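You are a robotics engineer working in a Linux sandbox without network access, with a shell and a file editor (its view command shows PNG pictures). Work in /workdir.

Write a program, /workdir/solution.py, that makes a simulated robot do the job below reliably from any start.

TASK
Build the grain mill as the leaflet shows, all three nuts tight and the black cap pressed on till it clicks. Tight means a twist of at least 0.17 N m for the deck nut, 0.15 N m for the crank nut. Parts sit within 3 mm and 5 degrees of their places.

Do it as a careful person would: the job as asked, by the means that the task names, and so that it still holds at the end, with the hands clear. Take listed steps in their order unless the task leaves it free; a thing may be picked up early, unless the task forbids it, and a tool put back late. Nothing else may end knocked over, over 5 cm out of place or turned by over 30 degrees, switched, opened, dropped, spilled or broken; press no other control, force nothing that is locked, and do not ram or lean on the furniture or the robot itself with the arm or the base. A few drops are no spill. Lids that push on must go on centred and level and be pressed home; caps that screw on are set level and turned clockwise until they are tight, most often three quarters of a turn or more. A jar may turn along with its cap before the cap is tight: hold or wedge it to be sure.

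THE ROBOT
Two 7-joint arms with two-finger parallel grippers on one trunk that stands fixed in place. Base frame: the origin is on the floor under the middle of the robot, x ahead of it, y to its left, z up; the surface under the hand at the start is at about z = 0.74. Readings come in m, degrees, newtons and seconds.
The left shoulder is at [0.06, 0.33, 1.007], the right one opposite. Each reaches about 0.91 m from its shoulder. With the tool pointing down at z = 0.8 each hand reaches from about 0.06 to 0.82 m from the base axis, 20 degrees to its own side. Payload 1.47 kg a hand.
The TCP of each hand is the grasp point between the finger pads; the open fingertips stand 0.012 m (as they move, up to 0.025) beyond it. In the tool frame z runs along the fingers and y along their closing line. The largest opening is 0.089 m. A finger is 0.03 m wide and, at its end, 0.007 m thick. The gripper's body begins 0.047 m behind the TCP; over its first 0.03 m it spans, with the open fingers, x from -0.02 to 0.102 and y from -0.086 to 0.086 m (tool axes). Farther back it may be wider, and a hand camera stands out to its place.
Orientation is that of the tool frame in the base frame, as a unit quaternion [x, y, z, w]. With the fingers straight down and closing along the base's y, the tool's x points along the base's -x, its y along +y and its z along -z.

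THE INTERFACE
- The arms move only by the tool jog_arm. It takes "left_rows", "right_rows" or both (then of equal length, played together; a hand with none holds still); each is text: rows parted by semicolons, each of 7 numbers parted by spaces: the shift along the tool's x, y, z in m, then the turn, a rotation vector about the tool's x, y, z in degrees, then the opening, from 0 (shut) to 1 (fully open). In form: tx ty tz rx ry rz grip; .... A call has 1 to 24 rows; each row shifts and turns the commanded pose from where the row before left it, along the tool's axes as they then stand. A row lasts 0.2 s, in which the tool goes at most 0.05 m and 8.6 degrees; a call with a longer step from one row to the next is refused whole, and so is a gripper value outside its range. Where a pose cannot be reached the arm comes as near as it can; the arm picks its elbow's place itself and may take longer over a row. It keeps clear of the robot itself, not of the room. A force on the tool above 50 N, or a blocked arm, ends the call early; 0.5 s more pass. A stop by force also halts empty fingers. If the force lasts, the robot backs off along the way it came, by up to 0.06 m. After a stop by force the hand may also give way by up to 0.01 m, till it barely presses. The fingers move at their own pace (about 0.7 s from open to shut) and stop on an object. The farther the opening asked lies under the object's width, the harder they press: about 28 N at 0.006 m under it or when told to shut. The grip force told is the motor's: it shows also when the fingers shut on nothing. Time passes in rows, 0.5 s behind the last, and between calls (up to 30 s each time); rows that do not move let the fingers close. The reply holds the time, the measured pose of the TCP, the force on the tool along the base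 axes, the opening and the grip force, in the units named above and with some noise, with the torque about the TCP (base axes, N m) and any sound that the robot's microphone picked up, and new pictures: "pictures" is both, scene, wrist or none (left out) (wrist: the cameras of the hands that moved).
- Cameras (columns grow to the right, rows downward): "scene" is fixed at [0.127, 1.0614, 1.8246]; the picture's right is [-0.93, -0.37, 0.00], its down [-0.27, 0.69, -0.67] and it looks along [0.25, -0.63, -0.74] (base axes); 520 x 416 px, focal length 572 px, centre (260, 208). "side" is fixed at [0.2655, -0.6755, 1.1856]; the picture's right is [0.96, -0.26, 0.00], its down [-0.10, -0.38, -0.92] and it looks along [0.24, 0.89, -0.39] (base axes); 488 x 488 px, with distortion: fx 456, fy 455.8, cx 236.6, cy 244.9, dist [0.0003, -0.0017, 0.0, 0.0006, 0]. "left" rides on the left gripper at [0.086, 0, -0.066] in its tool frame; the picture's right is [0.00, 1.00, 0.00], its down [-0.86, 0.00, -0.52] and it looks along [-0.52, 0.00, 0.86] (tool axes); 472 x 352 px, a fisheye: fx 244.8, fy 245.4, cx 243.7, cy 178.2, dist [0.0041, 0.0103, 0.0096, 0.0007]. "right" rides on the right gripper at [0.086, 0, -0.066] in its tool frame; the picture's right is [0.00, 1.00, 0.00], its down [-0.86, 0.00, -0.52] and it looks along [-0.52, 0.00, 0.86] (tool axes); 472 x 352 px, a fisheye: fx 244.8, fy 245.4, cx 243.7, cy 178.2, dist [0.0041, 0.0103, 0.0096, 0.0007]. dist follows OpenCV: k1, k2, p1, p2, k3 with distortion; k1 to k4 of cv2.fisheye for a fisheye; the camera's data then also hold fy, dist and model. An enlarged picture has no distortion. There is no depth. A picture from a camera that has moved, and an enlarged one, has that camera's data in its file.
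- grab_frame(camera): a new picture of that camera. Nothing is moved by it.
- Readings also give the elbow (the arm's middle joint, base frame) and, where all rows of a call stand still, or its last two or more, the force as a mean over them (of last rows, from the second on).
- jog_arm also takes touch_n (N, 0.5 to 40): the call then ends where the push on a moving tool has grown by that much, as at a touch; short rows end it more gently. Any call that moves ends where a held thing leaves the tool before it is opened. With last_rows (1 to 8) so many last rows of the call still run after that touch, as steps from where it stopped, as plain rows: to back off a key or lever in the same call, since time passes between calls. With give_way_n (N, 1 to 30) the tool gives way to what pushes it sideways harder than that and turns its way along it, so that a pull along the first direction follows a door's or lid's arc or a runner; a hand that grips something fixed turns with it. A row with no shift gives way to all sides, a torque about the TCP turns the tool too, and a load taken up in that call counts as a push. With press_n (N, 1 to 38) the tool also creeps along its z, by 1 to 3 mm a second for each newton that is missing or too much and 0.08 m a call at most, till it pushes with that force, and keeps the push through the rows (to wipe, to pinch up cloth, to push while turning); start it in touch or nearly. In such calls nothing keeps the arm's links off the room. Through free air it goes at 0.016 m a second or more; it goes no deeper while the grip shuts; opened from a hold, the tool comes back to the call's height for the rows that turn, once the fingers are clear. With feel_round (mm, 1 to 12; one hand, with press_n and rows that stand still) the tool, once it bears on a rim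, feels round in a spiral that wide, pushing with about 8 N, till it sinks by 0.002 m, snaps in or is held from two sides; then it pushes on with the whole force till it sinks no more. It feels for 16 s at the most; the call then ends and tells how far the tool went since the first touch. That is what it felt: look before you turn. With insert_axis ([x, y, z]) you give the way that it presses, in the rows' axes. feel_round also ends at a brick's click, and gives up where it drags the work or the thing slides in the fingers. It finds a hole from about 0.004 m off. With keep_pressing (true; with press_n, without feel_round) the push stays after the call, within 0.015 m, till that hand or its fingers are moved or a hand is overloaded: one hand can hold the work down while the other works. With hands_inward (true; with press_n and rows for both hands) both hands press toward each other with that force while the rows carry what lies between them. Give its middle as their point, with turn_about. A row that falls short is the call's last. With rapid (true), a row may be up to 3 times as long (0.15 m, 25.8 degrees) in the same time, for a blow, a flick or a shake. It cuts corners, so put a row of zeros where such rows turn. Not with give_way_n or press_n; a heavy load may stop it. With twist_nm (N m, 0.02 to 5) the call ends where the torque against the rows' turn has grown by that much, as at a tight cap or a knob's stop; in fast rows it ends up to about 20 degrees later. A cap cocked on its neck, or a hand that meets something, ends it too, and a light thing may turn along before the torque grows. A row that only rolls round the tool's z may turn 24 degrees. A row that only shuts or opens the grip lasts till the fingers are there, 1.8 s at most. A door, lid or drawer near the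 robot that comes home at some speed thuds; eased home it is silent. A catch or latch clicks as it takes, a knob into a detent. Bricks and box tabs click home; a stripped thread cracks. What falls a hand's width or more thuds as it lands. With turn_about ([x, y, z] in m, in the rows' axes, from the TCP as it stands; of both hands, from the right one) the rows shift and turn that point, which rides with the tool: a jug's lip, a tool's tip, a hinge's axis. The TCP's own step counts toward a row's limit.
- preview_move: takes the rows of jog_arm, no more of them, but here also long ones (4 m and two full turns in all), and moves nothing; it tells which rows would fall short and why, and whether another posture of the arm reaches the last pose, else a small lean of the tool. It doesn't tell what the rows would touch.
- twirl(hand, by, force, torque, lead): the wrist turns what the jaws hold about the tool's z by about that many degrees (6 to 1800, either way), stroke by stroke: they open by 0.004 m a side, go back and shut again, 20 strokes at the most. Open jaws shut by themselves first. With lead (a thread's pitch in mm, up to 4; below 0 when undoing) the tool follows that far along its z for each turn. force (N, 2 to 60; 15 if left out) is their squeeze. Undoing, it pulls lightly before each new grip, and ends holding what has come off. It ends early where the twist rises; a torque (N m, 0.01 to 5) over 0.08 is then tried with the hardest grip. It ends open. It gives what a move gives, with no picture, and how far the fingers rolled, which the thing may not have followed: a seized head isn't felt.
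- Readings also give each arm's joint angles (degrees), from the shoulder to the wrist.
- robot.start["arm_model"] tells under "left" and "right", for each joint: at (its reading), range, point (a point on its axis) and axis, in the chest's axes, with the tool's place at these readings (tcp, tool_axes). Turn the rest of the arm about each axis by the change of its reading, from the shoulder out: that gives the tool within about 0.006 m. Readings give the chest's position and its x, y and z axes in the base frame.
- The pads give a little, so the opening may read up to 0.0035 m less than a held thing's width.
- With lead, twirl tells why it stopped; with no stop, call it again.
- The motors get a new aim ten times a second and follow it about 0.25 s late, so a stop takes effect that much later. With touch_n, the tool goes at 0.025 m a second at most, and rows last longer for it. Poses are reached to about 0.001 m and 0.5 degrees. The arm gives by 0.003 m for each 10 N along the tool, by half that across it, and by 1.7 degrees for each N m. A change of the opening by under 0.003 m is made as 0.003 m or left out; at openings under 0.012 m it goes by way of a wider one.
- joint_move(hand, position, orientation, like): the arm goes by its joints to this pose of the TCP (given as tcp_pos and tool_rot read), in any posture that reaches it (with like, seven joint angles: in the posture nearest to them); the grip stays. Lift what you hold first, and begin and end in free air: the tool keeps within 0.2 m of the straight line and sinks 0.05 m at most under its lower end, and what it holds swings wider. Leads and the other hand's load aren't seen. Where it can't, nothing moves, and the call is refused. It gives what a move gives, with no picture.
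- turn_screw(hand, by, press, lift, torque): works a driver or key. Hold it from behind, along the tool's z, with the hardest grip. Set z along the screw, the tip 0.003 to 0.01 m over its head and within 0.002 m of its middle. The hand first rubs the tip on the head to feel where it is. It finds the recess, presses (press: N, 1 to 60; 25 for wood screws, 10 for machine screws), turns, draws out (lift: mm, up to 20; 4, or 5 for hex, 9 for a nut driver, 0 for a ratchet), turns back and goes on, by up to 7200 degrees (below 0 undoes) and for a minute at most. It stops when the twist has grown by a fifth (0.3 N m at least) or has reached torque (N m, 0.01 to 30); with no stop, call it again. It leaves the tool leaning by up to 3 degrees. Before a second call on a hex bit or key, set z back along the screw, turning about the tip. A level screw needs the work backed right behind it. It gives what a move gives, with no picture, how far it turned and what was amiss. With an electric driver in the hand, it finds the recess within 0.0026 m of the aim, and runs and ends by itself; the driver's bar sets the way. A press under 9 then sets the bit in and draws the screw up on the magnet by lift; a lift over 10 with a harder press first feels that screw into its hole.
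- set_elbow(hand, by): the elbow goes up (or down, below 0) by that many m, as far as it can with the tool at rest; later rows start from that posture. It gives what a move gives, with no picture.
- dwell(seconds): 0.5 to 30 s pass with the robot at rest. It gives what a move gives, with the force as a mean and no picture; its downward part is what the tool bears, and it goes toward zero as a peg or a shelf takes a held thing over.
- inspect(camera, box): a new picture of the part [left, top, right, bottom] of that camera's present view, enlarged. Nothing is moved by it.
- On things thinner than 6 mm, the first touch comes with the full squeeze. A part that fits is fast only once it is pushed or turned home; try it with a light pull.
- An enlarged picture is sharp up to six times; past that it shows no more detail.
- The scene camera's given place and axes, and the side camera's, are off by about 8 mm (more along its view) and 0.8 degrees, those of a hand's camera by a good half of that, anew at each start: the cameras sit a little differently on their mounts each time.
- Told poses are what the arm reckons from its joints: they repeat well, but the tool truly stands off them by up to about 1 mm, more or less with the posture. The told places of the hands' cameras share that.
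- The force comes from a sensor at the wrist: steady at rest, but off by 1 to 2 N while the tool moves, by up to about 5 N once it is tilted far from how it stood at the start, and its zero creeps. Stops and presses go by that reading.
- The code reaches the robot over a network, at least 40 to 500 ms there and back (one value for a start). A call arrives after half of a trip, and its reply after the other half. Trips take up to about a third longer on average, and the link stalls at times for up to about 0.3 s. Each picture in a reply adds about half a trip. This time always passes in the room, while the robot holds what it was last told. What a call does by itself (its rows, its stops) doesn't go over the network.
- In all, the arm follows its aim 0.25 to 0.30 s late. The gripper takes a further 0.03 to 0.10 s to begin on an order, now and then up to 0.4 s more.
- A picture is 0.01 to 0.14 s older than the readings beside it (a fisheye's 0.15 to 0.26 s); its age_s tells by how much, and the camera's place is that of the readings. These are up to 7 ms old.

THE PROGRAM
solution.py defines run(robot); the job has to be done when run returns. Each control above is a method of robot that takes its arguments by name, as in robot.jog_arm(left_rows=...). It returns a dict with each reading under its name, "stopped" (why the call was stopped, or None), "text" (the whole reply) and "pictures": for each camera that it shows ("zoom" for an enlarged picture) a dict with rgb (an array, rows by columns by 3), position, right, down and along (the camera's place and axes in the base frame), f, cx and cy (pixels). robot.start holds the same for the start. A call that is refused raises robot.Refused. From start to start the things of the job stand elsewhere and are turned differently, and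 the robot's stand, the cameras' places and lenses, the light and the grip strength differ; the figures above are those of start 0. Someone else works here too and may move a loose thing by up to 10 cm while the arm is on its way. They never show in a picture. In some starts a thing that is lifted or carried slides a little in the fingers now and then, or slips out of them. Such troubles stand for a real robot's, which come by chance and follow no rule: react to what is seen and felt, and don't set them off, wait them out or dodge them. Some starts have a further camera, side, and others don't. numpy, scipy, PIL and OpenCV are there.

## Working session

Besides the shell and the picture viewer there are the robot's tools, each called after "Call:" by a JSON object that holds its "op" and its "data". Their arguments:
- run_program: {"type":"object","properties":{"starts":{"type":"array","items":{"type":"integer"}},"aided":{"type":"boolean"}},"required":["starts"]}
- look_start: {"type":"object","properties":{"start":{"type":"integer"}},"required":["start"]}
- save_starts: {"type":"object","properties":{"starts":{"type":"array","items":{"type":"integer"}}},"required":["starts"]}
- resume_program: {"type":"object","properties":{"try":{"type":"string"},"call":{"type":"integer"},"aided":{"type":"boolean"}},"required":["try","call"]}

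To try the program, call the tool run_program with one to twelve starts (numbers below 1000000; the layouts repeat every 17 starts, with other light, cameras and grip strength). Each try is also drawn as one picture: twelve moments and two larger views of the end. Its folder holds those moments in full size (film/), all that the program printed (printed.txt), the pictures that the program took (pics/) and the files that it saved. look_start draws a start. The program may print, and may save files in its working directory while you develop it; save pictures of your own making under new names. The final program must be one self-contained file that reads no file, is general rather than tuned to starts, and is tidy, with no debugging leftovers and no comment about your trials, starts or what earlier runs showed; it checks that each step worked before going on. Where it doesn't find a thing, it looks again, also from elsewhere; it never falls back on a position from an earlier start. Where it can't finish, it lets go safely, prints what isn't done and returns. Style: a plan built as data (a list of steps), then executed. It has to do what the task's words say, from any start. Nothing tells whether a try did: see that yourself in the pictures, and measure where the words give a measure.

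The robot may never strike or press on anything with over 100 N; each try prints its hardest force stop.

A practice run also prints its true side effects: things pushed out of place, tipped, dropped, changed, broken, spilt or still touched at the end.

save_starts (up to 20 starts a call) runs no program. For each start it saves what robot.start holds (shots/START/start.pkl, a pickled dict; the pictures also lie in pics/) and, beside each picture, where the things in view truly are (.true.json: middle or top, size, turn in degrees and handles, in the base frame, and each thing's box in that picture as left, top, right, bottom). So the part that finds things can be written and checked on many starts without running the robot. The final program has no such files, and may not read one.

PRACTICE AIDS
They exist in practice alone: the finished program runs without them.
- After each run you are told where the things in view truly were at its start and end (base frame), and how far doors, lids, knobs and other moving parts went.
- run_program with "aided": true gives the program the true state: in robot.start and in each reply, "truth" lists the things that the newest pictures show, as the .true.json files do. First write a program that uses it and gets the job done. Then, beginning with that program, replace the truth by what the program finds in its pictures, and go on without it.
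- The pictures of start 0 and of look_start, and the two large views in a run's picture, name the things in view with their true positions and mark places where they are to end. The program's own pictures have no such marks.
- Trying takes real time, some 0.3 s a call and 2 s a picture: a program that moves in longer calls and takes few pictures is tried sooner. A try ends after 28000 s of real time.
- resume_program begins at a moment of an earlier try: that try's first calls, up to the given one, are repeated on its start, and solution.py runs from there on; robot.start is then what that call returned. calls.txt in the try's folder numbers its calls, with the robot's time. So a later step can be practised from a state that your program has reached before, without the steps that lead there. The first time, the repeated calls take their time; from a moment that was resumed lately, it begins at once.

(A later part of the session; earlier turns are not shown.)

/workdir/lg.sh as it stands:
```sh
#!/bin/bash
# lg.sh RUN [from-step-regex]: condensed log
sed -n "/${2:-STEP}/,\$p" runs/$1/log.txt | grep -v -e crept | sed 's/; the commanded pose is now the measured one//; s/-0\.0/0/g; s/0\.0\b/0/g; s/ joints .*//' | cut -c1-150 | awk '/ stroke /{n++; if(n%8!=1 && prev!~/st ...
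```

Call:
{"op": "run_program", "data": {"starts": [1,7,11,14,19,20,21,22,23,25,26,27]}}

```text
start 1: the program ran to its end; ended at 266 s after 142 calls; force stops 0; side effects: none; picture: runs/048_start1/film.png
truly, at the start (base frame, m): mill base middle [0.605, -0.032, 0.798], turned -4.0 degrees; notched side panel middle [0.637, 0.358, 0.783], turned -80.0 degrees; plain back panel middle [0.673, 0.364, 0.783], turned -80.0 degrees; notched side panel middle [0.708, 0.37, 0.783], turned -80.0 degrees; meal drawer middle [0.63, 0.237, 0.776], turned -11.0 degrees; spindle bridge middle [0.407, 0.094, 0.75], turned 137.0 degrees; square spindle middle [0.737, -0.138, 0.806], turned -73.0 degrees; gap ring middle [0.468, -0.053, 0.743], turned 95.0 degrees; cone burr middle [0.365, -0.241, 0.75], turned 157.0 degrees; bearing sleeve middle [0.548, 0.159, 0.765], turned -174.0 degrees; mill deck middle [0.394, 0.248, 0.746], turned 2.0 degrees; ring burr middle [0.62, -0.29, 0.753], turned 9.0 degrees; copper hopper middle [0.748, -0.255, 0.762], turned -180.0 degrees; mill crank middle [0.618, -0.153, 0.766], turned 4.0 degrees; crank grip middle [0.529, -0.164, 0.755], turned 8.0 degrees; deck nut middle [0.689, 0.125, 0.746], turned 89.0 degrees
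truly, at the end (base frame, m): mill base middle [0.605, -0.032, 0.798], turned -4.0 degrees; notched side panel middle [0.637, 0.358, 0.783], turned -80.0 degrees; plain back panel middle [0.606, 0.122, 0.744], turned -32.0 degrees; notched side panel middle [0.708, 0.37, 0.783], turned -80.0 degrees; meal drawer middle [0.63, 0.237, 0.776], turned -11.0 degrees; spindle bridge middle [0.407, 0.094, 0.75], turned 137.0 degrees; square spindle middle [0.737, -0.138, 0.806], turned -73.0 degrees; gap ring middle [0.468, -0.053, 0.743], turned 95.0 degrees; cone burr middle [0.365, -0.241, 0.75], turned 157.0 degrees; bearing sleeve middle [0.548, 0.159, 0.765], turned -174.0 degrees; mill deck middle [0.394, 0.248, 0.746], turned 2.0 degrees; ring burr middle [0.62, -0.29, 0.753], turned 9.0 degrees; copper hopper middle [0.748, -0.255, 0.762], turned -180.0 degrees; mill crank middle [0.618, -0.153, 0.766], turned 4.0 degrees; crank grip middle [0.529, -0.164, 0.755], turned 8.0 degrees; deck nut middle [0.689, 0.125, 0.746], turned 89.0 degrees
fit the back panel: the plain panel slipped out of the fingers
fit the back panel: the plain panel is no longer where it was
fit the back panel: the plain panel is no longer where it was
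fit the back panel: the plain panel is no longer where it was
fit the back panel: the plain panel is no longer where it was
fit the back panel: the plain panel is no longer where it was
fit the back panel: the plain panel is no longer where it was
FAILED AssertionError('gave up')

start 7: the program ran to its end; ended at 1438 s after 859 calls; force stops 0; side effects: none; picture: runs/048_start7/film.png
truly, at the start (base frame, m): mill base middle [0.59, 0.062, 0.798], turned -5.0 degrees; notched side panel middle [0.707, 0.355, 0.783], turned -64.0 degrees; plain back panel middle [0.74, 0.371, 0.783], turned -64.0 degrees; notched side panel middle [0.772, 0.387, 0.783], turned -64.0 degrees; meal drawer middle [0.631, 0.258, 0.776], turned -91.0 degrees; spindle bridge middle [0.368, 0.135, 0.75], turned -51.0 degrees; square spindle middle [0.725, -0.098, 0.806], turned -105.0 degrees; gap ring middle [0.657, -0.106, 0.743], turned 150.0 degrees; cone burr middle [0.594, -0.264, 0.75], turned 39.0 degrees; bearing sleeve middle [0.576, -0.075, 0.765], turned 151.0 degrees; mill deck middle [0.467, 0.353, 0.758], turned 84.0 degrees; ring burr middle [0.39, 0.015, 0.753], turned 142.0 degrees; copper hopper middle [0.687, -0.23, 0.762], turned 91.0 degrees; mill crank middle [0.562, -0.124, 0.766], turned -169.0 degrees; crank grip middle [0.728, -0.037, 0.755], turned -75.0 degrees; deck nut middle [0.453, 0.117, 0.746], turned 11.0 degrees
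truly, at the end (base frame, m): mill base middle [0.59, 0.062, 0.798], turned -5.0 degrees; notched side panel middle [0.542, 0.067, 0.795], turned -95.0 degrees; plain back panel middle [0.594, 0.111, 0.795], turned -4.0 degrees; notched side panel middle [0.637, 0.059, 0.795], turned -95.0 degrees; meal drawer middle [0.589, 0.047, 0.794], turned -4.0 degrees; spindle bridge middle [0.59, 0.063, 0.803], turned -4.0 degrees; square spindle middle [0.591, 0.061, 0.857], turned -5.0 degrees; gap ring middle [0.59, 0.063, 0.82], turned -96.0 degrees; cone burr middle [0.59, 0.062, 0.834], turned 85.0 degrees; bearing sleeve middle [0.591, 0.061, 0.87], turned -86.0 degrees; mill deck middle [0.59, 0.062, 0.839], turned -5.0 degrees; ring burr middle [0.591, 0.061, 0.84], turned 140.0 degrees; copper hopper middle [0.591, 0.061, 0.869], turned 175.0 degrees; mill crank middle [0.628, 0.057, 0.92], turned -4.0 degrees; crank grip middle [0.665, 0.054, 0.919], turned 7.0 degrees; deck nut middle [0.538, 0.018, 0.851], turned 21.0 degrees
fit the drawer: the drawer is no longer where it was
fit the cap: the cap is not all the way down

start 11: the program ran to its end; ended at 1261 s after 626 calls; force stops 0; side effects: none; picture: runs/048_start11/film.png
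truly, at the start (base frame, m): mill base middle [0.629, 0.124, 0.798], turned -179.0 degrees; notched side panel middle [0.704, 0.435, 0.783], turned -88.0 degrees; plain back panel middle [0.74, 0.436, 0.783], turned -88.0 degrees; notched side panel middle [0.776, 0.437, 0.783], turned -88.0 degrees; meal drawer middle [0.623, 0.272, 0.776], turned -72.0 degrees; spindle bridge middle [0.411, 0.247, 0.75], turned 178.0 degrees; square spindle middle [0.624, 0.004, 0.806], turned -82.0 degrees; gap ring middle [0.426, 0.135, 0.743], turned -77.0 degrees; cone burr middle [0.49, 0.193, 0.75], turned 97.0 degrees; bearing sleeve middle [0.47, 0.104, 0.765], turned -103.0 degrees; mill deck middle [0.562, 0.448, 0.758], turned -123.0 degrees; ring burr middle [0.474, 0.038, 0.753], turned -108.0 degrees; copper hopper middle [0.528, -0.12, 0.762], turned -20.0 degrees; mill crank middle [0.538, -0.281, 0.766], turned 39.0 degrees; crank grip middle [0.667, -0.139, 0.755], turned 21.0 degrees; deck nut middle [0.377, 0.191, 0.746], turned 83.0 degrees
truly, at the end (base frame, m): mill base middle [0.629, 0.124, 0.798], turned -179.0 degrees; notched side panel middle [0.677, 0.125, 0.795], turned 91.0 degrees; plain back panel middle [0.631, 0.076, 0.795], turned -179.0 degrees; notched side panel middle [0.581, 0.123, 0.795], turned -89.0 degrees; meal drawer middle [0.63, 0.138, 0.794], turned -179.0 degrees; spindle bridge middle [0.63, 0.124, 0.803], turned -179.0 degrees; square spindle middle [0.63, 0.124, 0.857], turned -89.0 degrees; gap ring middle [0.63, 0.125, 0.82], turned 75.0 degrees; cone burr middle [0.63, 0.125, 0.834], turned 93.0 degrees; bearing sleeve middle [0.47, 0.104, 0.765], turned -103.0 degrees; mill deck middle [0.629, 0.125, 0.839],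 turned 1.0 degrees; ring burr middle [0.628, 0.125, 0.84], turned -93.0 degrees; copper hopper middle [0.486, -0.252, 0.768], turned -11.0 degrees; mill crank middle [0.539, -0.282, 0.766], turned 40.0 degrees; crank grip middle [0.667, -0.139, 0.755], turned 21.0 degrees; deck nut middle [0.582, 0.075, 0.851], turned 75.0 degrees
fit the hopper: the hopper slipped out of the fingers
fit the hopper: the hopper is no longer where it was
fit the hopper: the hopper is no longer where it was
fit the hopper: the hopper is no longer where it was
fit the hopper: the hopper is no longer where it was
fit the hopper: the hopper is nowhere to be seen
fit the hopper: the hopper is no longer where it was
FAILED AssertionError('gave up')

start 14: the program ran to its end; ended at 1425 s after 799 calls; force stops 0; side effects: none; picture: runs/048_start14/film.png
truly, at the start (base frame, m): mill base middle [0.621, 0.152, 0.798], turned -92.0 degrees; notched side panel middle [0.746, 0.474, 0.783], turned -110.0 degrees; plain back panel middle [0.78, 0.462, 0.783], turned -110.0 degrees; notched side panel middle [0.814, 0.449, 0.783], turned -110.0 degrees; meal drawer middle [0.666, 0.316, 0.776], turned 127.0 degrees; spindle bridge middle [0.566, 0.312, 0.75], turned -91.0 degrees; square spindle middle [0.715, 0.012, 0.806], turned -69.0 degrees; gap ring middle [0.5, 0.178, 0.743], turned -19.0 degrees; cone burr middle [0.43, 0.112, 0.75], turned -23.0 degrees; bearing sleeve middle [0.442, -0.11, 0.765], turned -38.0 degrees; mill deck middle [0.405, 0.38, 0.746], turned -28.0 degrees; ring burr middle [0.625, -0.02, 0.753], turned 150.0 degrees; copper hopper middle [0.696, -0.131, 0.762], turned -94.0 degrees; mill crank middle [0.583, -0.138, 0.766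], turned -135.0 degrees; crank grip middle [0.42, 0.025, 0.755], turned 122.0 degrees; deck nut middle [0.506, 0.06, 0.746], turned 172.0 degrees
truly, at the end (base frame, m): mill base middle [0.621, 0.152, 0.798], turned -92.0 degrees; notched side panel middle [0.623, 0.2, 0.795], turned 178.0 degrees; plain back panel middle [0.67, 0.151, 0.795], turned 88.0 degrees; notched side panel middle [0.62, 0.103, 0.795], turned 178.0 degrees; meal drawer middle [0.608, 0.153, 0.794], turned -91.0 degrees; spindle bridge middle [0.622, 0.153, 0.803], turned 88.0 degrees; square spindle middle [0.622, 0.15, 0.857], turned 1.0 degrees; gap ring middle [0.622, 0.152, 0.82], turned -33.0 degrees; cone burr middle [0.622, 0.152, 0.834], turned 0.0 degrees; bearing sleeve middle [0.621, 0.15, 0.87], turned -25.0 degrees; mill deck middle [0.621, 0.151, 0.839], turned 88.0 degrees; ring burr middle [0.621, 0.15, 0.84], turned 163.0 degrees; copper hopper middle [0.621, 0.15, 0.869], turned -90.0 degrees; mill crank middle [0.62, 0.113, 0.919], turned -92.0 degrees; crank grip middle [0.619, 0.076, 0.919], turned 150.0 degrees; deck nut middle [0.668, 0.102, 0.851], turned 171.0 degrees
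fit the crank nut: the crank nut is no longer where it was

start 19: the program ran to its end; ended at 1359 s after 830 calls; force stops 0; side effects: none; picture: runs/048_start19/film.png
truly, at the start (base frame, m): mill base middle [0.609, -0.057, 0.798], turned -86.0 degrees; notched side panel middle [0.732, 0.278, 0.783], turned -116.0 degrees; plain back panel middle [0.765, 0.263, 0.783], turned -116.0 degrees; notched side panel middle [0.797, 0.247, 0.783], turned -116.0 degrees; meal drawer middle [0.395, 0.013, 0.776], turned -169.0 degrees; spindle bridge middle [0.595, 0.119, 0.75], turned 151.0 degrees; square spindle middle [0.678, -0.193, 0.806], turned -80.0 degrees; gap ring middle [0.574, -0.343, 0.743], turned 102.0 degrees; cone burr middle [0.378, -0.108, 0.75], turned 161.0 degrees; bearing sleeve middle [0.33, -0.082, 0.765], turned 2.0 degrees; mill deck middle [0.422, 0.201, 0.754], turned 31.0 degrees; ring burr middle [0.476, -0.166, 0.753], turned -96.0 degrees; copper hopper middle [0.677, -0.305, 0.762], turned -163.0 degrees; mill crank middle [0.546, -0.261, 0.766], turned 73.0 degrees; crank grip middle [0.574, -0.46, 0.755], turned 59.0 degrees; deck nut middle [0.541, -0.183, 0.746], turned 67.0 degrees
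truly, at the end (base frame, m): mill base middle [0.609, -0.057, 0.798], turned -86.0 degrees; notched side panel middle [0.606, -0.009, 0.795], turned -176.0 degrees; plain back panel middle [0.657, -0.054, 0.795], turned 94.0 degrees; notched side panel middle [0.612, -0.105, 0.795], turned -176.0 degrees; meal drawer middle [0.596, -0.058, 0.794], turned -87.0 degrees; spindle bridge middle [0.608, -0.057, 0.803], turned 93.0 degrees; square spindle middle [0.609, -0.057, 0.857], turned 97.0 degrees; gap ring middle [0.608, -0.057, 0.82], turned -56.0 degrees; cone burr middle [0.609, -0.057, 0.834], turned -85.0 degrees; bearing sleeve middle [0.609, -0.057, 0.87], turned -172.0 degrees; mill deck middle [0.608, -0.058, 0.839], turned -86.0 degrees; ring burr middle [0.609, -0.057, 0.84], turned -77.0 degrees; copper hopper middle [0.61, -0.057, 0.869], turned -86.0 degrees; mill crank middle [0.613, -0.093, 0.92], turned -85.0 degrees; crank grip middle [0.616, -0.129, 0.921], turned -72.0 degrees; deck nut middle [0.558, -0.012, 0.851], turned 85.0 degrees

start 20: the program ran to its end; ended at 1370 s after 811 calls; force stops 0; side effects: none; picture: runs/048_start20/film.png
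truly, at the start (base frame, m): mill base middle [0.655, 0.133, 0.798], turned -94.0 degrees; notched side panel middle [0.708, 0.46, 0.783], turned -72.0 degrees; plain back panel middle [0.742, 0.471, 0.783], turned -72.0 degrees; notched side panel middle [0.777, 0.482, 0.783], turned -72.0 degrees; meal drawer middle [0.688, 0.285, 0.776], turned -75.0 degrees; spindle bridge middle [0.538, 0.281, 0.75], turned -121.0 degrees; square spindle middle [0.696, 0.001, 0.806], turned -63.0 degrees; gap ring middle [0.508, 0.142, 0.743], turned 164.0 degrees; cone burr middle [0.48, -0.255, 0.75], turned -32.0 degrees; bearing sleeve middle [0.545, 0.062, 0.765], turned -9.0 degrees; mill deck middle [0.546, 0.552, 0.753], turned 29.0 degrees; ring burr middle [0.57, -0.061, 0.753], turned -19.0 degrees; copper hopper middle [0.698, -0.104, 0.762], turned 92.0 degrees; mill crank middle [0.399, -0.017, 0.766], turned 107.0 degrees; crank grip middle [0.484, -0.046, 0.755], turned 38.0 degrees; deck nut middle [0.326, 0.164, 0.746], turned 120.0 degrees
truly, at the end (base frame, m): mill base middle [0.655, 0.133, 0.798], turned -94.0 degrees; notched side panel middle [0.658, 0.182, 0.795], turned -4.0 degrees; plain back panel middle [0.703, 0.13, 0.795], turned -94.0 degrees; notched side panel middle [0.651, 0.086, 0.795], turned 176.0 degrees; meal drawer middle [0.642, 0.134, 0.794], turned -94.0 degrees; spindle bridge middle [0.655, 0.134, 0.803], turned 86.0 degrees; square spindle middle [0.655, 0.132, 0.857], turned -1.0 degrees; gap ring middle [0.655, 0.134, 0.82], turned -46.0 degrees; cone burr middle [0.655, 0.133, 0.834], turned 91.0 degrees; bearing sleeve middle [0.655, 0.132, 0.87], turned 3.0 degrees; mill deck middle [0.655, 0.133, 0.839], turned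 -94.0 degrees; ring burr middle [0.655, 0.132, 0.84], turned 4.0 degrees; copper hopper middle [0.655, 0.131, 0.869], turned 87.0 degrees; mill crank middle [0.653, 0.095, 0.919], turned -93.0 degrees; crank grip middle [0.651, 0.058, 0.919], turned 61.0 degrees; deck nut middle [0.61, 0.185, 0.851], turned -4.0 degrees

start 21: the program ran to its end; ended at 1579 s after 800 calls; force stops 0; side effects: none; picture: runs/048_start21/film.png
truly, at the start (base frame, m): mill base middle [0.588, 0.01, 0.798], turned 0.0 degrees; notched side panel middle [0.679, 0.33, 0.783], turned -68.0 degrees; plain back panel middle [0.712, 0.344, 0.783], turned -68.0 degrees; notched side panel middle [0.745, 0.357, 0.783], turned -68.0 degrees; meal drawer middle [0.676, 0.217, 0.776], turned -104.0 degrees; spindle bridge middle [0.516, 0.181, 0.75], turned 124.0 degrees; square spindle middle [0.663, -0.154, 0.806], turned -108.0 degrees; gap ring middle [0.454, -0.237, 0.743], turned 155.0 degrees; cone burr middle [0.456, 0.027, 0.75], turned -17.0 degrees; bearing sleeve middle [0.361, 0.003, 0.765], turned 120.0 degrees; mill deck middle [0.376, 0.182, 0.746], turned -112.0 degrees; ring burr middle [0.722, -0.032, 0.753], turned -5.0 degrees; copper hopper middle [0.753, -0.31, 0.762], turned -95.0 degrees; mill crank middle [0.518, -0.239, 0.766], turned 76.0 degrees; crank grip middle [0.386, -0.133, 0.755], turned 152.0 degrees; deck nut middle [0.488, 0.416, 0.746], turned -48.0 degrees
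truly, at the end (base frame, m): mill base middle [0.588, 0.01, 0.798], turned 0.0 degrees; notched side panel middle [0.54, 0.011, 0.795], turned -90.0 degrees; plain back panel middle [0.588, 0.058, 0.795], turned 0.0 degrees; notched side panel middle [0.636, 0.009, 0.795], turned -90.0 degrees; meal drawer middle [0.589, -0.005, 0.794], turned 0.0 degrees; spindle bridge middle [0.588, 0.01, 0.803], turned 179.0 degrees; square spindle middle [0.59, 0.009, 0.857], turned 1.0 degrees; gap ring middle [0.589, 0.01, 0.82], turned 142.0 degrees; cone burr middle [0.589, 0.009, 0.834], turned 92.0 degrees; bearing sleeve middle [0.589, 0.009, 0.87], turned -131.0 degrees; mill deck middle [0.589, 0.009, 0.839], turned 179.0 degrees; ring burr middle [0.589, 0.009, 0.84], turned -5.0 degrees; copper hopper middle [0.589, 0.008, 0.869], turned 177.0 degrees; mill crank middle [0.626, 0.008, 0.92], turned 0.0 degrees; crank grip middle [0.662, 0.008, 0.92], turned -119.0 degrees; deck nut middle [0.637, 0.057, 0.851], turned -117.0 degrees
fit the bridge: the bridge slipped out of the fingers

start 22: the program ran to its end; ended at 1346 s after 608 calls; force stops 0; side effects: none; picture: runs/048_start22/film.png
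truly, at the start (base frame, m): mill base middle [0.591, 0.039, 0.798], turned -91.0 degrees; notched side panel middle [0.684, 0.351, 0.783], turned -97.0 degrees; plain back panel middle [0.719, 0.347, 0.783], turned -97.0 degrees; notched side panel middle [0.755, 0.343, 0.783], turned -97.0 degrees; meal drawer middle [0.577, 0.24, 0.776], turned -60.0 degrees; spindle bridge middle [0.433, 0.104, 0.75], turned -105.0 degrees; square spindle middle [0.716, -0.075, 0.806], turned -118.0 degrees; gap ring middle [0.735, 0.158, 0.743], turned 33.0 degrees; cone burr middle [0.396, -0.041, 0.75], turned 111.0 degrees; bearing sleeve middle [0.599, -0.119, 0.765], turned 113.0 degrees; mill deck middle [0.506, 0.427, 0.754], turned -80.0 degrees; ring burr middle [0.397, -0.12, 0.753], turned -151.0 degrees; copper hopper middle [0.761, -0.285, 0.762], turned -46.0 degrees; mill crank middle [0.582, -0.288, 0.766], turned -177.0 degrees; crank grip middle [0.472, -0.09, 0.755], turned 28.0 degrees; deck nut middle [0.445, 0.224, 0.746], turned 72.0 degrees
truly, at the end (base frame, m): mill base middle [0.591, 0.039, 0.798], turned -91.0 degrees; notched side panel middle [0.592, 0.087, 0.795], turned 179.0 degrees; plain back panel middle [0.639, 0.038, 0.795], turned 89.0 degrees; notched side panel middle [0.59, -0.009, 0.795], turned 179.0 degrees; meal drawer middle [0.578, 0.039, 0.794], turned -91.0 degrees; spindle bridge middle [0.591, 0.038, 0.803], turned -91.0 degrees; square spindle middle [0.591, 0.039, 0.857], turned 178.0 degrees; gap ring middle [0.591, 0.039, 0.82], turned 17.0 degrees; cone burr middle [0.591, 0.039, 0.834], turned 180.0 degrees; bearing sleeve middle [0.599, -0.119, 0.765], turned 113.0 degrees; mill deck middle [0.591, 0.04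, 0.839], turned 89.0 degrees; ring burr middle [0.591, 0.04, 0.84], turned -162.0 degrees; copper hopper middle [0.761, -0.285, 0.762], turned -46.0 degrees; mill crank middle [0.582, -0.288, 0.766], turned -177.0 degrees; crank grip middle [0.472, -0.09, 0.755], turned 28.0 degrees; deck nut middle [0.544, 0.088, 0.851], turned 40.0 degrees
fit the hopper: no hand can take the hopper to its place
fit the hopper: no hand can take the hopper to its place
fit the hopper: no hand can take the hopper to its place
fit the hopper: no hand can take the hopper to its place
fit the hopper: no hand can take the hopper to its place
fit the hopper: no hand can take the hopper to its place
fit the hopper: no hand can take the hopper to its place
FAILED AssertionError('gave up')

start 23: the program ran to its end; ended at 1466 s after 813 calls; force stops 0; side effects: none; picture: runs/048_start23/film.png
truly, at the start (base frame, m): mill base middle [0.608, 0.058, 0.798], turned -92.0 degrees; notched side panel middle [0.68, 0.424, 0.783], turned -81.0 degrees; plain back panel middle [0.716, 0.429, 0.783], turned -81.0 degrees; notched side panel middle [0.752, 0.434, 0.783], turned -81.0 degrees; meal drawer middle [0.71, 0.275, 0.776], turned -177.0 degrees; spindle bridge middle [0.418, 0.435, 0.75], turned 74.0 degrees; square spindle middle [0.64, -0.089, 0.806], turned -117.0 degrees; gap ring middle [0.619, 0.176, 0.743], turned 83.0 degrees; cone burr middle [0.535, 0.228, 0.75], turned -51.0 degrees; bearing sleeve middle [0.475, -0.004, 0.765], turned 23.0 degrees; mill deck middle [0.555, 0.417, 0.758], turned 101.0 degrees; ring burr middle [0.453, 0.09, 0.753], turned 57.0 degrees; copper hopper middle [0.664, -0.23, 0.762], turned 129.0 degrees;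 mill crank middle [0.448, -0.288, 0.766], turned 38.0 degrees; crank grip middle [0.411, -0.154, 0.755], turned -2.0 degrees; deck nut middle [0.416, 0.197, 0.746], turned -73.0 degrees
truly, at the end (base frame, m): mill base middle [0.608, 0.059, 0.798], turned -92.0 degrees; notched side panel middle [0.611, 0.107, 0.795], turned -2.0 degrees; plain back panel middle [0.656, 0.056, 0.795], turned -92.0 degrees; notched side panel middle [0.607, 0.011, 0.795], turned -2.0 degrees; meal drawer middle [0.594, 0.059, 0.794], turned -92.0 degrees; spindle bridge middle [0.609, 0.059, 0.803], turned -92.0 degrees; square spindle middle [0.609, 0.057, 0.857], turned 180.0 degrees; gap ring middle [0.609, 0.059, 0.82], turned 88.0 degrees; cone burr middle [0.61, 0.058, 0.834], turned 1.0 degrees; bearing sleeve middle [0.609, 0.057, 0.87], turned 62.0 degrees; mill deck middle [0.609, 0.058, 0.839], turned 88.0 degrees; ring burr middle [0.609, 0.057, 0.84], turned 70.0 degrees; copper hopper middle [0.609, 0.056, 0.869], turned -87.0 degrees; mill crank middle [0.608, 0.02, 0.919], turned -92.0 degrees; crank grip middle [0.608, -0.017, 0.918], turned -9.0 degrees; deck nut middle [0.655, 0.009, 0.851], turned -106.0 degrees

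start 25: the program ran to its end; ended at 1844 s after 869 calls; force stops 0; side effects: none; picture: runs/048_start25/film.png
truly, at the start (base frame, m): mill base middle [0.599, 0.032, 0.798], turned -87.0 degrees; notched side panel middle [0.671, 0.361, 0.783], turned -80.0 degrees; plain back panel middle [0.707, 0.368, 0.783], turned -80.0 degrees; notched side panel middle [0.742, 0.374, 0.783], turned -80.0 degrees; meal drawer middle [0.417, 0.117, 0.776], turned 58.0 degrees; spindle bridge middle [0.383, -0.078, 0.75], turned 112.0 degrees; square spindle middle [0.72, -0.102, 0.806], turned -69.0 degrees; gap ring middle [0.487, -0.017, 0.743], turned -125.0 degrees; cone burr middle [0.395, -0.23, 0.75], turned -101.0 degrees; bearing sleeve middle [0.717, -0.001, 0.765], turned -76.0 degrees; mill deck middle [0.427, 0.274, 0.753], turned -172.0 degrees; ring burr middle [0.566, -0.125, 0.753], turned -120.0 degrees; copper hopper middle [0.699, -0.229, 0.762], turned 80.0 degrees; mill crank middle [0.529, -0.299, 0.766], turned -104.0 degrees; crank grip middle [0.482, -0.161, 0.755], turned 54.0 degrees; deck nut middle [0.702, 0.205, 0.746], turned 116.0 degrees
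truly, at the end (base frame, m): mill base middle [0.599, 0.032, 0.798], turned -87.0 degrees; notched side panel middle [0.596, 0.08, 0.795], turned 3.0 degrees; plain back panel middle [0.647, 0.034, 0.795], turned -87.0 degrees; notched side panel middle [0.601, -0.016, 0.795], turned 3.0 degrees; meal drawer middle [0.586, 0.03, 0.794], turned -87.0 degrees; spindle bridge middle [0.599, 0.033, 0.803], turned 93.0 degrees; square spindle middle [0.599, 0.03, 0.857], turned -86.0 degrees; gap ring middle [0.598, 0.032, 0.82], turned 15.0 degrees; cone burr middle [0.598, 0.032, 0.834], turned -85.0 degrees; bearing sleeve middle [0.599, 0.03, 0.87], turned -71.0 degrees; mill deck middle [0.598, 0.031, 0.839], turned 93.0 degrees; ring burr middle [0.599, 0.03, 0.84], turned -99.0 degrees; copper hopper middle [0.599, 0.03, 0.869], turned 93.0 degrees; mill crank middle [0.6, -0.007, 0.919], turned -89.0 degrees; crank grip middle [0.601, -0.044, 0.919], turned 67.0 degrees; deck nut middle [0.549, 0.077, 0.851], turned 93.0 degrees
fit the back deck nut: the deck nut is no longer where it was
fit the crank nut: the robot refused: it found no way there; nothing moved
fit the cap: the cap is not all the way down

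start 26: the program ran to its end; ended at 1439 s after 570 calls; force stops 0; side effects: none; picture: runs/048_start26/film.png
truly, at the start (base frame, m): mill base middle [0.625, 0.041, 0.798], turned -91.0 degrees; notched side panel middle [0.733, 0.34, 0.783], turned -75.0 degrees; plain back panel middle [0.768, 0.35, 0.783], turned -75.0 degrees; notched side panel middle [0.802, 0.359, 0.783], turned -75.0 degrees; meal drawer middle [0.683, 0.21, 0.776], turned -27.0 degrees; spindle bridge middle [0.492, 0.047, 0.75], turned -87.0 degrees; square spindle middle [0.725, -0.092, 0.806], turned -90.0 degrees; gap ring middle [0.513, -0.086, 0.743], turned -175.0 degrees; cone burr middle [0.536, -0.178, 0.75], turned -62.0 degrees; bearing sleeve middle [0.424, 0.021, 0.765], turned -30.0 degrees; mill deck middle [0.562, 0.416, 0.757], turned 27.0 degrees; ring burr middle [0.587, -0.302, 0.753], turned 175.0 degrees; copper hopper middle [0.745, -0.279, 0.762], turned 174.0 degrees; mill crank middle [0.358, -0.228, 0.766], turned 11.0 degrees; crank grip middle [0.655, -0.122, 0.755], turned 171.0 degrees; deck nut middle [0.507, 0.15, 0.746], turned 28.0 degrees
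truly, at the end (base frame, m): mill base middle [0.625, 0.041, 0.798], turned -91.0 degrees; notched side panel middle [0.626, 0.09, 0.795], turned -1.0 degrees; plain back panel middle [0.673, 0.04, 0.795], turned -91.0 degrees; notched side panel middle [0.625, -0.007, 0.795], turned 179.0 degrees; meal drawer middle [0.611, 0.041, 0.794], turned -91.0 degrees; spindle bridge middle [0.626, 0.041, 0.803], turned -91.0 degrees; square spindle middle [0.626, 0.041, 0.857], turned -91.0 degrees; gap ring middle [0.627, 0.041, 0.82], turned 61.0 degrees; cone burr middle [0.627, 0.041, 0.834], turned -92.0 degrees; bearing sleeve middle [0.424, 0.021, 0.765], turned -30.0 degrees; mill deck middle [0.626, 0.04, 0.839], turned -91.0 degrees; ring burr middle [0.626, 0.04, 0.84], turned -156.0 degrees; copper hopper middle [0.745, -0.279, 0.762], turned 174.0 degrees; mill crank middle [0.358, -0.228, 0.766], turned 11.0 degrees; crank grip middle [0.655, -0.122, 0.755], turned 171.0 degrees; deck nut middle [0.578, 0.09, 0.851], turned -9.0 degrees
fit the back deck nut: the back deck nut is not where it should be
fit the back deck nut: no hand can take the deck nut to its place
fit the back deck nut: no hand can take the deck nut to its place
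fit the back deck nut: no hand can take the deck nut to its place
fit the back deck nut: no hand can take the deck nut to its place
fit the back deck nut: no hand can take the deck nut to its place
fit the back deck nut: no hand can take the deck nut to its place
FAILED AssertionError('gave up')

start 27: the program ran to its end; ended at 1479 s after 897 calls; force stops 0; side effects: none; picture: runs/048_start27/film.png
truly, at the start (base frame, m): mill base middle [0.665, -0.007, 0.798], turned -90.0 degrees; notched side panel middle [0.751, 0.323, 0.783], turned -82.0 degrees; plain back panel middle [0.787, 0.327, 0.783], turned -82.0 degrees; notched side panel middle [0.822, 0.332, 0.783], turned -82.0 degrees; meal drawer middle [0.743, 0.159, 0.776], turned 23.0 degrees; spindle bridge middle [0.502, 0.057, 0.75], turned 35.0 degrees; square spindle middle [0.782, -0.19, 0.806], turned -81.0 degrees; gap ring middle [0.458, -0.066, 0.743], turned -112.0 degrees; cone burr middle [0.592, 0.159, 0.75], turned -136.0 degrees; bearing sleeve middle [0.786, -0.01, 0.765], turned 67.0 degrees; mill deck middle [0.432, 0.19, 0.746], turned 178.0 degrees; ring burr middle [0.579, -0.141, 0.753], turned 57.0 degrees; copper hopper middle [0.683, -0.159, 0.762], turned 89.0 degrees; mill crank middle [0.681, -0.337, 0.766], turned 45.0 degrees; crank grip middle [0.447, -0.253, 0.755], turned -168.0 degrees; deck nut middle [0.523, -0.048, 0.746], turned 173.0 degrees
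truly, at the end (base frame, m): mill base middle [0.665, -0.007, 0.798], turned -90.0 degrees; notched side panel middle [0.664, 0.041, 0.795], turned 0.0 degrees; plain back panel middle [0.713, -0.007, 0.795], turned -90.0 degrees; notched side panel middle [0.664, -0.055, 0.795], turned -180.0 degrees; meal drawer middle [0.651, -0.008, 0.794], turned -90.0 degrees; spindle bridge middle [0.664, -0.008, 0.803], turned 90.0 degrees; square spindle middle [0.665, -0.008, 0.857], turned 91.0 degrees; gap ring middle [0.663, -0.008, 0.82], turned -172.0 degrees; cone burr middle [0.665, -0.008, 0.834], turned 1.0 degrees; bearing sleeve middle [0.665, -0.007, 0.87], turned 59.0 degrees; mill deck middle [0.664, -0.007, 0.839], turned -90.0 degrees; ring burr middle [0.665, -0.007, 0.84], turned 14.0 degrees; copper hopper middle [0.665, -0.007, 0.869], turned 89.0 degrees; mill crank middle [0.667, -0.043, 0.92], turned -88.0 degrees; crank grip middle [0.668, -0.081, 0.921], turned 116.0 degrees; deck nut middle [0.617, 0.041, 0.851], turned 172.0 degrees
fit the deck: the deck slipped out of the fingers
fit the back deck nut: the deck nut slipped out of the fingers
fit the back deck nut: the deck nut is no longer where it was
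```

```bash
cd /workdir; ./lg.sh 048_start1 "STEP 0" | head -40; echo; ./lg.sh 048_start11 "STEP 12" | head -40
```

```text
STEP 0 back panel #60 cpu 31
  #63 look l plain panel sup 0.73 len 348 d [0.3 0.1 0 -0.1 -0.1 0.2]
  choose left w 7.80 lean 0 bearing -80 slide 0 at <673.2 363.6 745.8|99.8 0.2>
  #66 look l plain panel sup 0.73 len 345 d [-0.1 0.1 0.5 0.1 0 0]
  #68 settle n 2 was [0.2 0.5 -0.4 -0.4 -0.1 -0.1] is [-0.8 0.1 -0.7 -0.2 -0.3 -0.1]
  #70 jaws 0 -> 7.9 F [-0.4 0.3 0.6]
  #74 look l plain panel* sup 0.70 len 312 d [-0.1 0.1 0 0.3 -0.1 0.1]
   #75 jog_arm heard: thud stopped in row 14 (left hand): the held thing left the tool
TROUBLE fit the back panel: the plain panel slipped out of the fingers
DROP plain panel #75 at <625.3 107.5 902.0|155.9 0.4> origin <673.1 363.7 746.3|99.8 0.1> w 0.00
  #76 jaws 14.9 -> 14.9 F [-0.3 0.3 0.2]
SEARCH plain panel
  #87 look l plain panel sup 0.40 len 340 d [-0.2 6.7 -0.1 0.2 -0.6 0.3]
  choose left w 7.80 lean 0 bearing -80 slide 0 at <672.5 370.4 745.9|99.6 0.8>
  #90 look l plain panel sup 0.25 len 349 d [0.6 0 -0.1 0.1 -0.8 -0.3]
TROUBLE fit the back panel: the plain panel is no longer where it was
SEARCH plain panel
  #97 look l plain panel sup 0.38 len 352 d [0.1 6.4 -0.1 0.2 -1.0 0]
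  choose left w 7.80 lean 0 bearing -80 slide 0 at <673.0 370 746.2|99.6 1.2>
  #100 look l plain panel sup 0.25 len 348 d [0.1 0 -0.1 0 -0.2 -0.4]
TROUBLE fit the back panel: the plain panel is no longer where it was
SEARCH plain panel
  #107 look l plain panel sup 0.35 len 349 d [-0.5 6.5 -0.1 0.1 -0.1 -0.1]
  choose left w 7.80 lean 0 bearing -80 slide 0 at <672.3 370.2 746.2|99.6 0.2>
  #110 look l plain panel sup 0.23 len 421 d [2.0 0.2 -0.2 0.2 -0.7 -1.7]
TROUBLE fit the back panel: the plain panel is no longer where it was
SEARCH plain panel
  #117 look l plain panel sup 0.35 len 349 d [-0.7 6.4 -0.1 0.2 -0.2 0]
  choose left w 7.80 lean 0 bearing -80 slide 0 at <672.3 370.1 746.2|99.6 0.4>
  #120 look l plain panel sup 0.24 len 421 d [2.1 0.2 -0.1 0.2 -1.0 -2.0]
TROUBLE fit the back panel: the plain panel is no longer where it was
SEARCH plain panel
  #127 look l plain panel sup 0.36 len 348 d [-0.4 6.3 -0.1 0.2 -0.4 -0.2]
  choose left w 7.80 lean 0 bearing -81 slide 0 at <672.5 370.2 746.2|99.5 0.6>
  #130 look l plain panel sup 0.26 len 346 d [1.0 0 -0.1 0 -0.2 -1.3]
TROUBLE fit the back panel: the plain panel is no longer where it was
SEARCH plain panel
  #137 look l plain panel sup 0.37 len 349 d [-1.1 6.1 -0.1 0.1 0.2 0.1]
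  choose left w 7.80 lean 0 bearing -80 slide 0 at <671.8 369.8 746.2|99.8 0.1>
  #140 look l plain panel sup 0.23 len 421 d [2.6 0.5 -0.1 0.2 -1.1 -2.2]

STEP 12 hopper #514 cpu 72
  #520 look l hopper sup 0.70 len 1425 d [0.4 0.2 -1.4 0.1 -0.1 0]
  choose left w 27 lean 0 bearing -40 slide 0 at <528.4 -119.3 740.2|160 0.1>
  #523 look l hopper sup 0.69 len 1224 d [-0.3 -0.3 0 0 0 -0.1]
  #524 settle n 1 was [0.5 0.3 -0.4 0 0 0] is [-0.2 -0.3 0.8 0 0 0]
  #526 jaws 17.0 -> 26.7 F [0.5 0.7 -0.2]
  #529 look l hopper* sup 0.70 len 1218 d [0.1 -0.1 0.2 0 -0.1 0]
   #530 jog_arm heard: thud stopped in row 8 (left hand): the held thing left the tool
TROUBLE fit the hopper: the hopper slipped out of the fingers
DROP hopper #530 at <529.0 -117.1 953.4|160.1 0.2> origin <528.1 -119.6 740.2|159.9 0.1> w 16.50
  #531 jaws 33.7 -> 33.5 F [0.3 0.6 -0.2]
  #534 look l hopper sup 0.04 len 1427 d [2.2 -4.2 -0.2 0 0 -0.5]
TROUBLE fit the hopper: the hopper is no longer where it was
SEARCH hopper
  #543 look r hopper sup 0.21 len 1348 d [-0.5 -7.9 -2.0 0 0 -1.4]
TROUBLE fit the hopper: the hopper is no longer where it was
SEARCH hopper
  #552 look r hopper sup 0.22 len 1356 d [-3.2 -2.1 -3.6 0.1 0.1 -0.8]
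TROUBLE fit the hopper: the hopper is no longer where it was
SEARCH hopper
  #564 look r hopper sup 0.20 len 1372 d [-2.4 5.3 -0.5 0 0 -0.1]
TROUBLE fit the hopper: the hopper is no longer where it was
SEARCH hopper
TROUBLE fit the hopper: the hopper is nowhere to be seen
SEARCH hopper
  #624 look l hopper sup 0.17 len 1417 d [5.6 -4.4 -1.7 0.1 0 0.4]
TROUBLE fit the hopper: the hopper is no longer where it was
Traceback (most recent call last):
  File "solution.py", line 2216, in run
    assert carry_out(bench, task), 'gave up'
           ~~~~~~~~~^^^^^^^^^^^^^
AssertionError: gave up

TROUBLE FAILED AssertionError('gave up')
DONE True #626
```

```bash
cd /workdir && ./lg.sh 048_start26 "STEP 11" | head -50; echo; ./lg.sh 048_start23 "STEP 19" | head -30; for s in 7 14 19 20 21 25 27; do echo $s; ./lg.sh 048_start$s "STEP 19" | grep -E "look . hopper|jaws"; done
```

```text
STEP 11 back deck nut #448 cpu 71
  #455 look r deck nut sup 0.67 len 268 d [0.1 0.7 -0.3 0 0 0.2]
  choose right w 22.40 lean 10 bearing -45 slide 0 at <558.4 -119.8 739.6|0.2 0>
  #458 look r deck nut sup 0.62 len 263 d [-0.4 0.2 -0.2 0 0 -1.0]
  #459 settle n 1 was [0.8 -0.2 0.5 0.1 0.1 1.0] is [-0.3 0 -0.6 -0.3 0 -0.1]
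  #461 jaws 12.4 -> 22.0 F [0.3 -0.1 -0.5]
  #464 look r deck nut* sup 0.62 len 232 d [-0.1 -0.1 0 -0.1 0.2 0]
  #467 look r deck sup 0.74 len 505 d [-1.4 0.6 0 0 0 0.2]
  #470 look r deck nut* sup 0.61 len 228 d [0 0.1 0 0 0.1 0]
  #473 settle n 2 was [-0.2 -0.1 -0.5 -0.2 0.4 0] is [-0.5 -0.3 0.3 -0.1 -0.1 -0.2]
  #474 lower to 6.40 at [0.2 0.9 7.5] F [-2.3 -0.5 -1.8] True
   #475 jog_arm heard: thud
  #475 jaws 29.0 -> 29.1 F [0.5 0 -0.4]
  #479 look r deck sup 0.75 len 547 d [-0.3 -0.1 -0.1 0 0.1 0]
  #480 look r deck nut sup 0.12 len 259 d [1.6 0.6 -0.1 0 0.1 0]
  #483 look r deck sup 0.72 len 624 d [-0.3 -0.2 -0.1 0 0 0]
  #484 look r deck nut sup 0.10 len 244 d [1.4 -1.1 -0.2 0.1 0 0]
  #487 look r deck sup 0.74 len 534 d [1.2 0 -0.3 0 0 0.1]
  #488 look r deck nut sup 0.14 len 247 d [1.3 1.6 -0.2 0 0 0]
TROUBLE fit the back deck nut: the back deck nut is not where it should be
SEARCH deck nut
RELAY deck nut
TROUBLE fit the back deck nut: no hand can take the deck nut to its place
RELAY deck nut
TROUBLE fit the back deck nut: no hand can take the deck nut to its place
RELAY deck nut
TROUBLE fit the back deck nut: no hand can take the deck nut to its place
RELAY deck nut
TROUBLE fit the back deck nut: no hand can take the deck nut to its place
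RELAY deck nut
TROUBLE fit the back deck nut: no hand can take the deck nut to its place
RELAY deck nut
TROUBLE fit the back deck nut: no hand can take the deck nut to its place
Traceback (most recent call last):
  File "solution.py", line 2216, in run
    assert carry_out(bench, task), 'gave up'
           ~~~~~~~~~^^^^^^^^^^^^^
AssertionError: gave up

TROUBLE FAILED AssertionError('gave up')
DONE True #570

STEP 19 point the hoppe #807 cpu 97
  #810 look l deck sup 0.67 len 499 d [0.1 -0.5 0.5 0.1 0.1 0.1]
  #811 look l hopper sup 0.67 len 1057 d [-0.3 -1.6 0 -0.1 -0.1 0.9]
END #811
DONE True #813
7
  #845 look l hopper sup 0.70 len 1018 d [0 -1.4 -0.1 0 -0.1 3.9]
  #850 jaws 0 -> 5.6 F [1.2 0.5 0.5]
  #852 jaws 16.6 -> 16.6 F [0.4 -0.2 0.7]
  #857 look l hopper sup 0.70 len 1010 d [-0.3 -0.2 -0.1 0 0 -0.4]
14
  #797 look l hopper sup 0.69 len 1075 d [-0.2 -1.6 0 -0.1 0 1.8]
19
  #818 look l hopper sup 0.69 len 1163 d [1.3 0.5 0.6 0 0.3 6.0]
  #821 jaws 0 -> 5.7 F [-1.3 0.1 0.3]
  #823 jaws 16.6 -> 16.9 F [-0.7 0.1 0.3]
  #828 look l hopper sup 0.70 len 1142 d [-0.1 -0.1 -0.1 0.1 0 0.3]
20
  #809 look l hopper sup 0.69 len 1117 d [0.4 -1.9 0.5 -0.1 0.4 1.3]
21
  #798 look l hopper sup 0.69 len 1010 d [0.4 -1.6 -0.1 0 0.1 -2.1]
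25
  #854 look l hopper sup 0.71 len 1062 d [0.1 -1.2 -0.2 -0.1 -0.5 10.5]
  #859 jaws 0 -> 5.5 F [-0.4 -0.7 0.4]
  #861 jaws 16.6 -> 16.8 F [-0.8 -0.3 0.1]
  #866 look l hopper sup 0.71 len 1091 d [-0.2 0.4 0 0 0 -0.6]
27
  #895 look l hopper sup 0.69 len 1148 d [0.8 -0.3 0.6 -0.2 0.1 -1.5]
```

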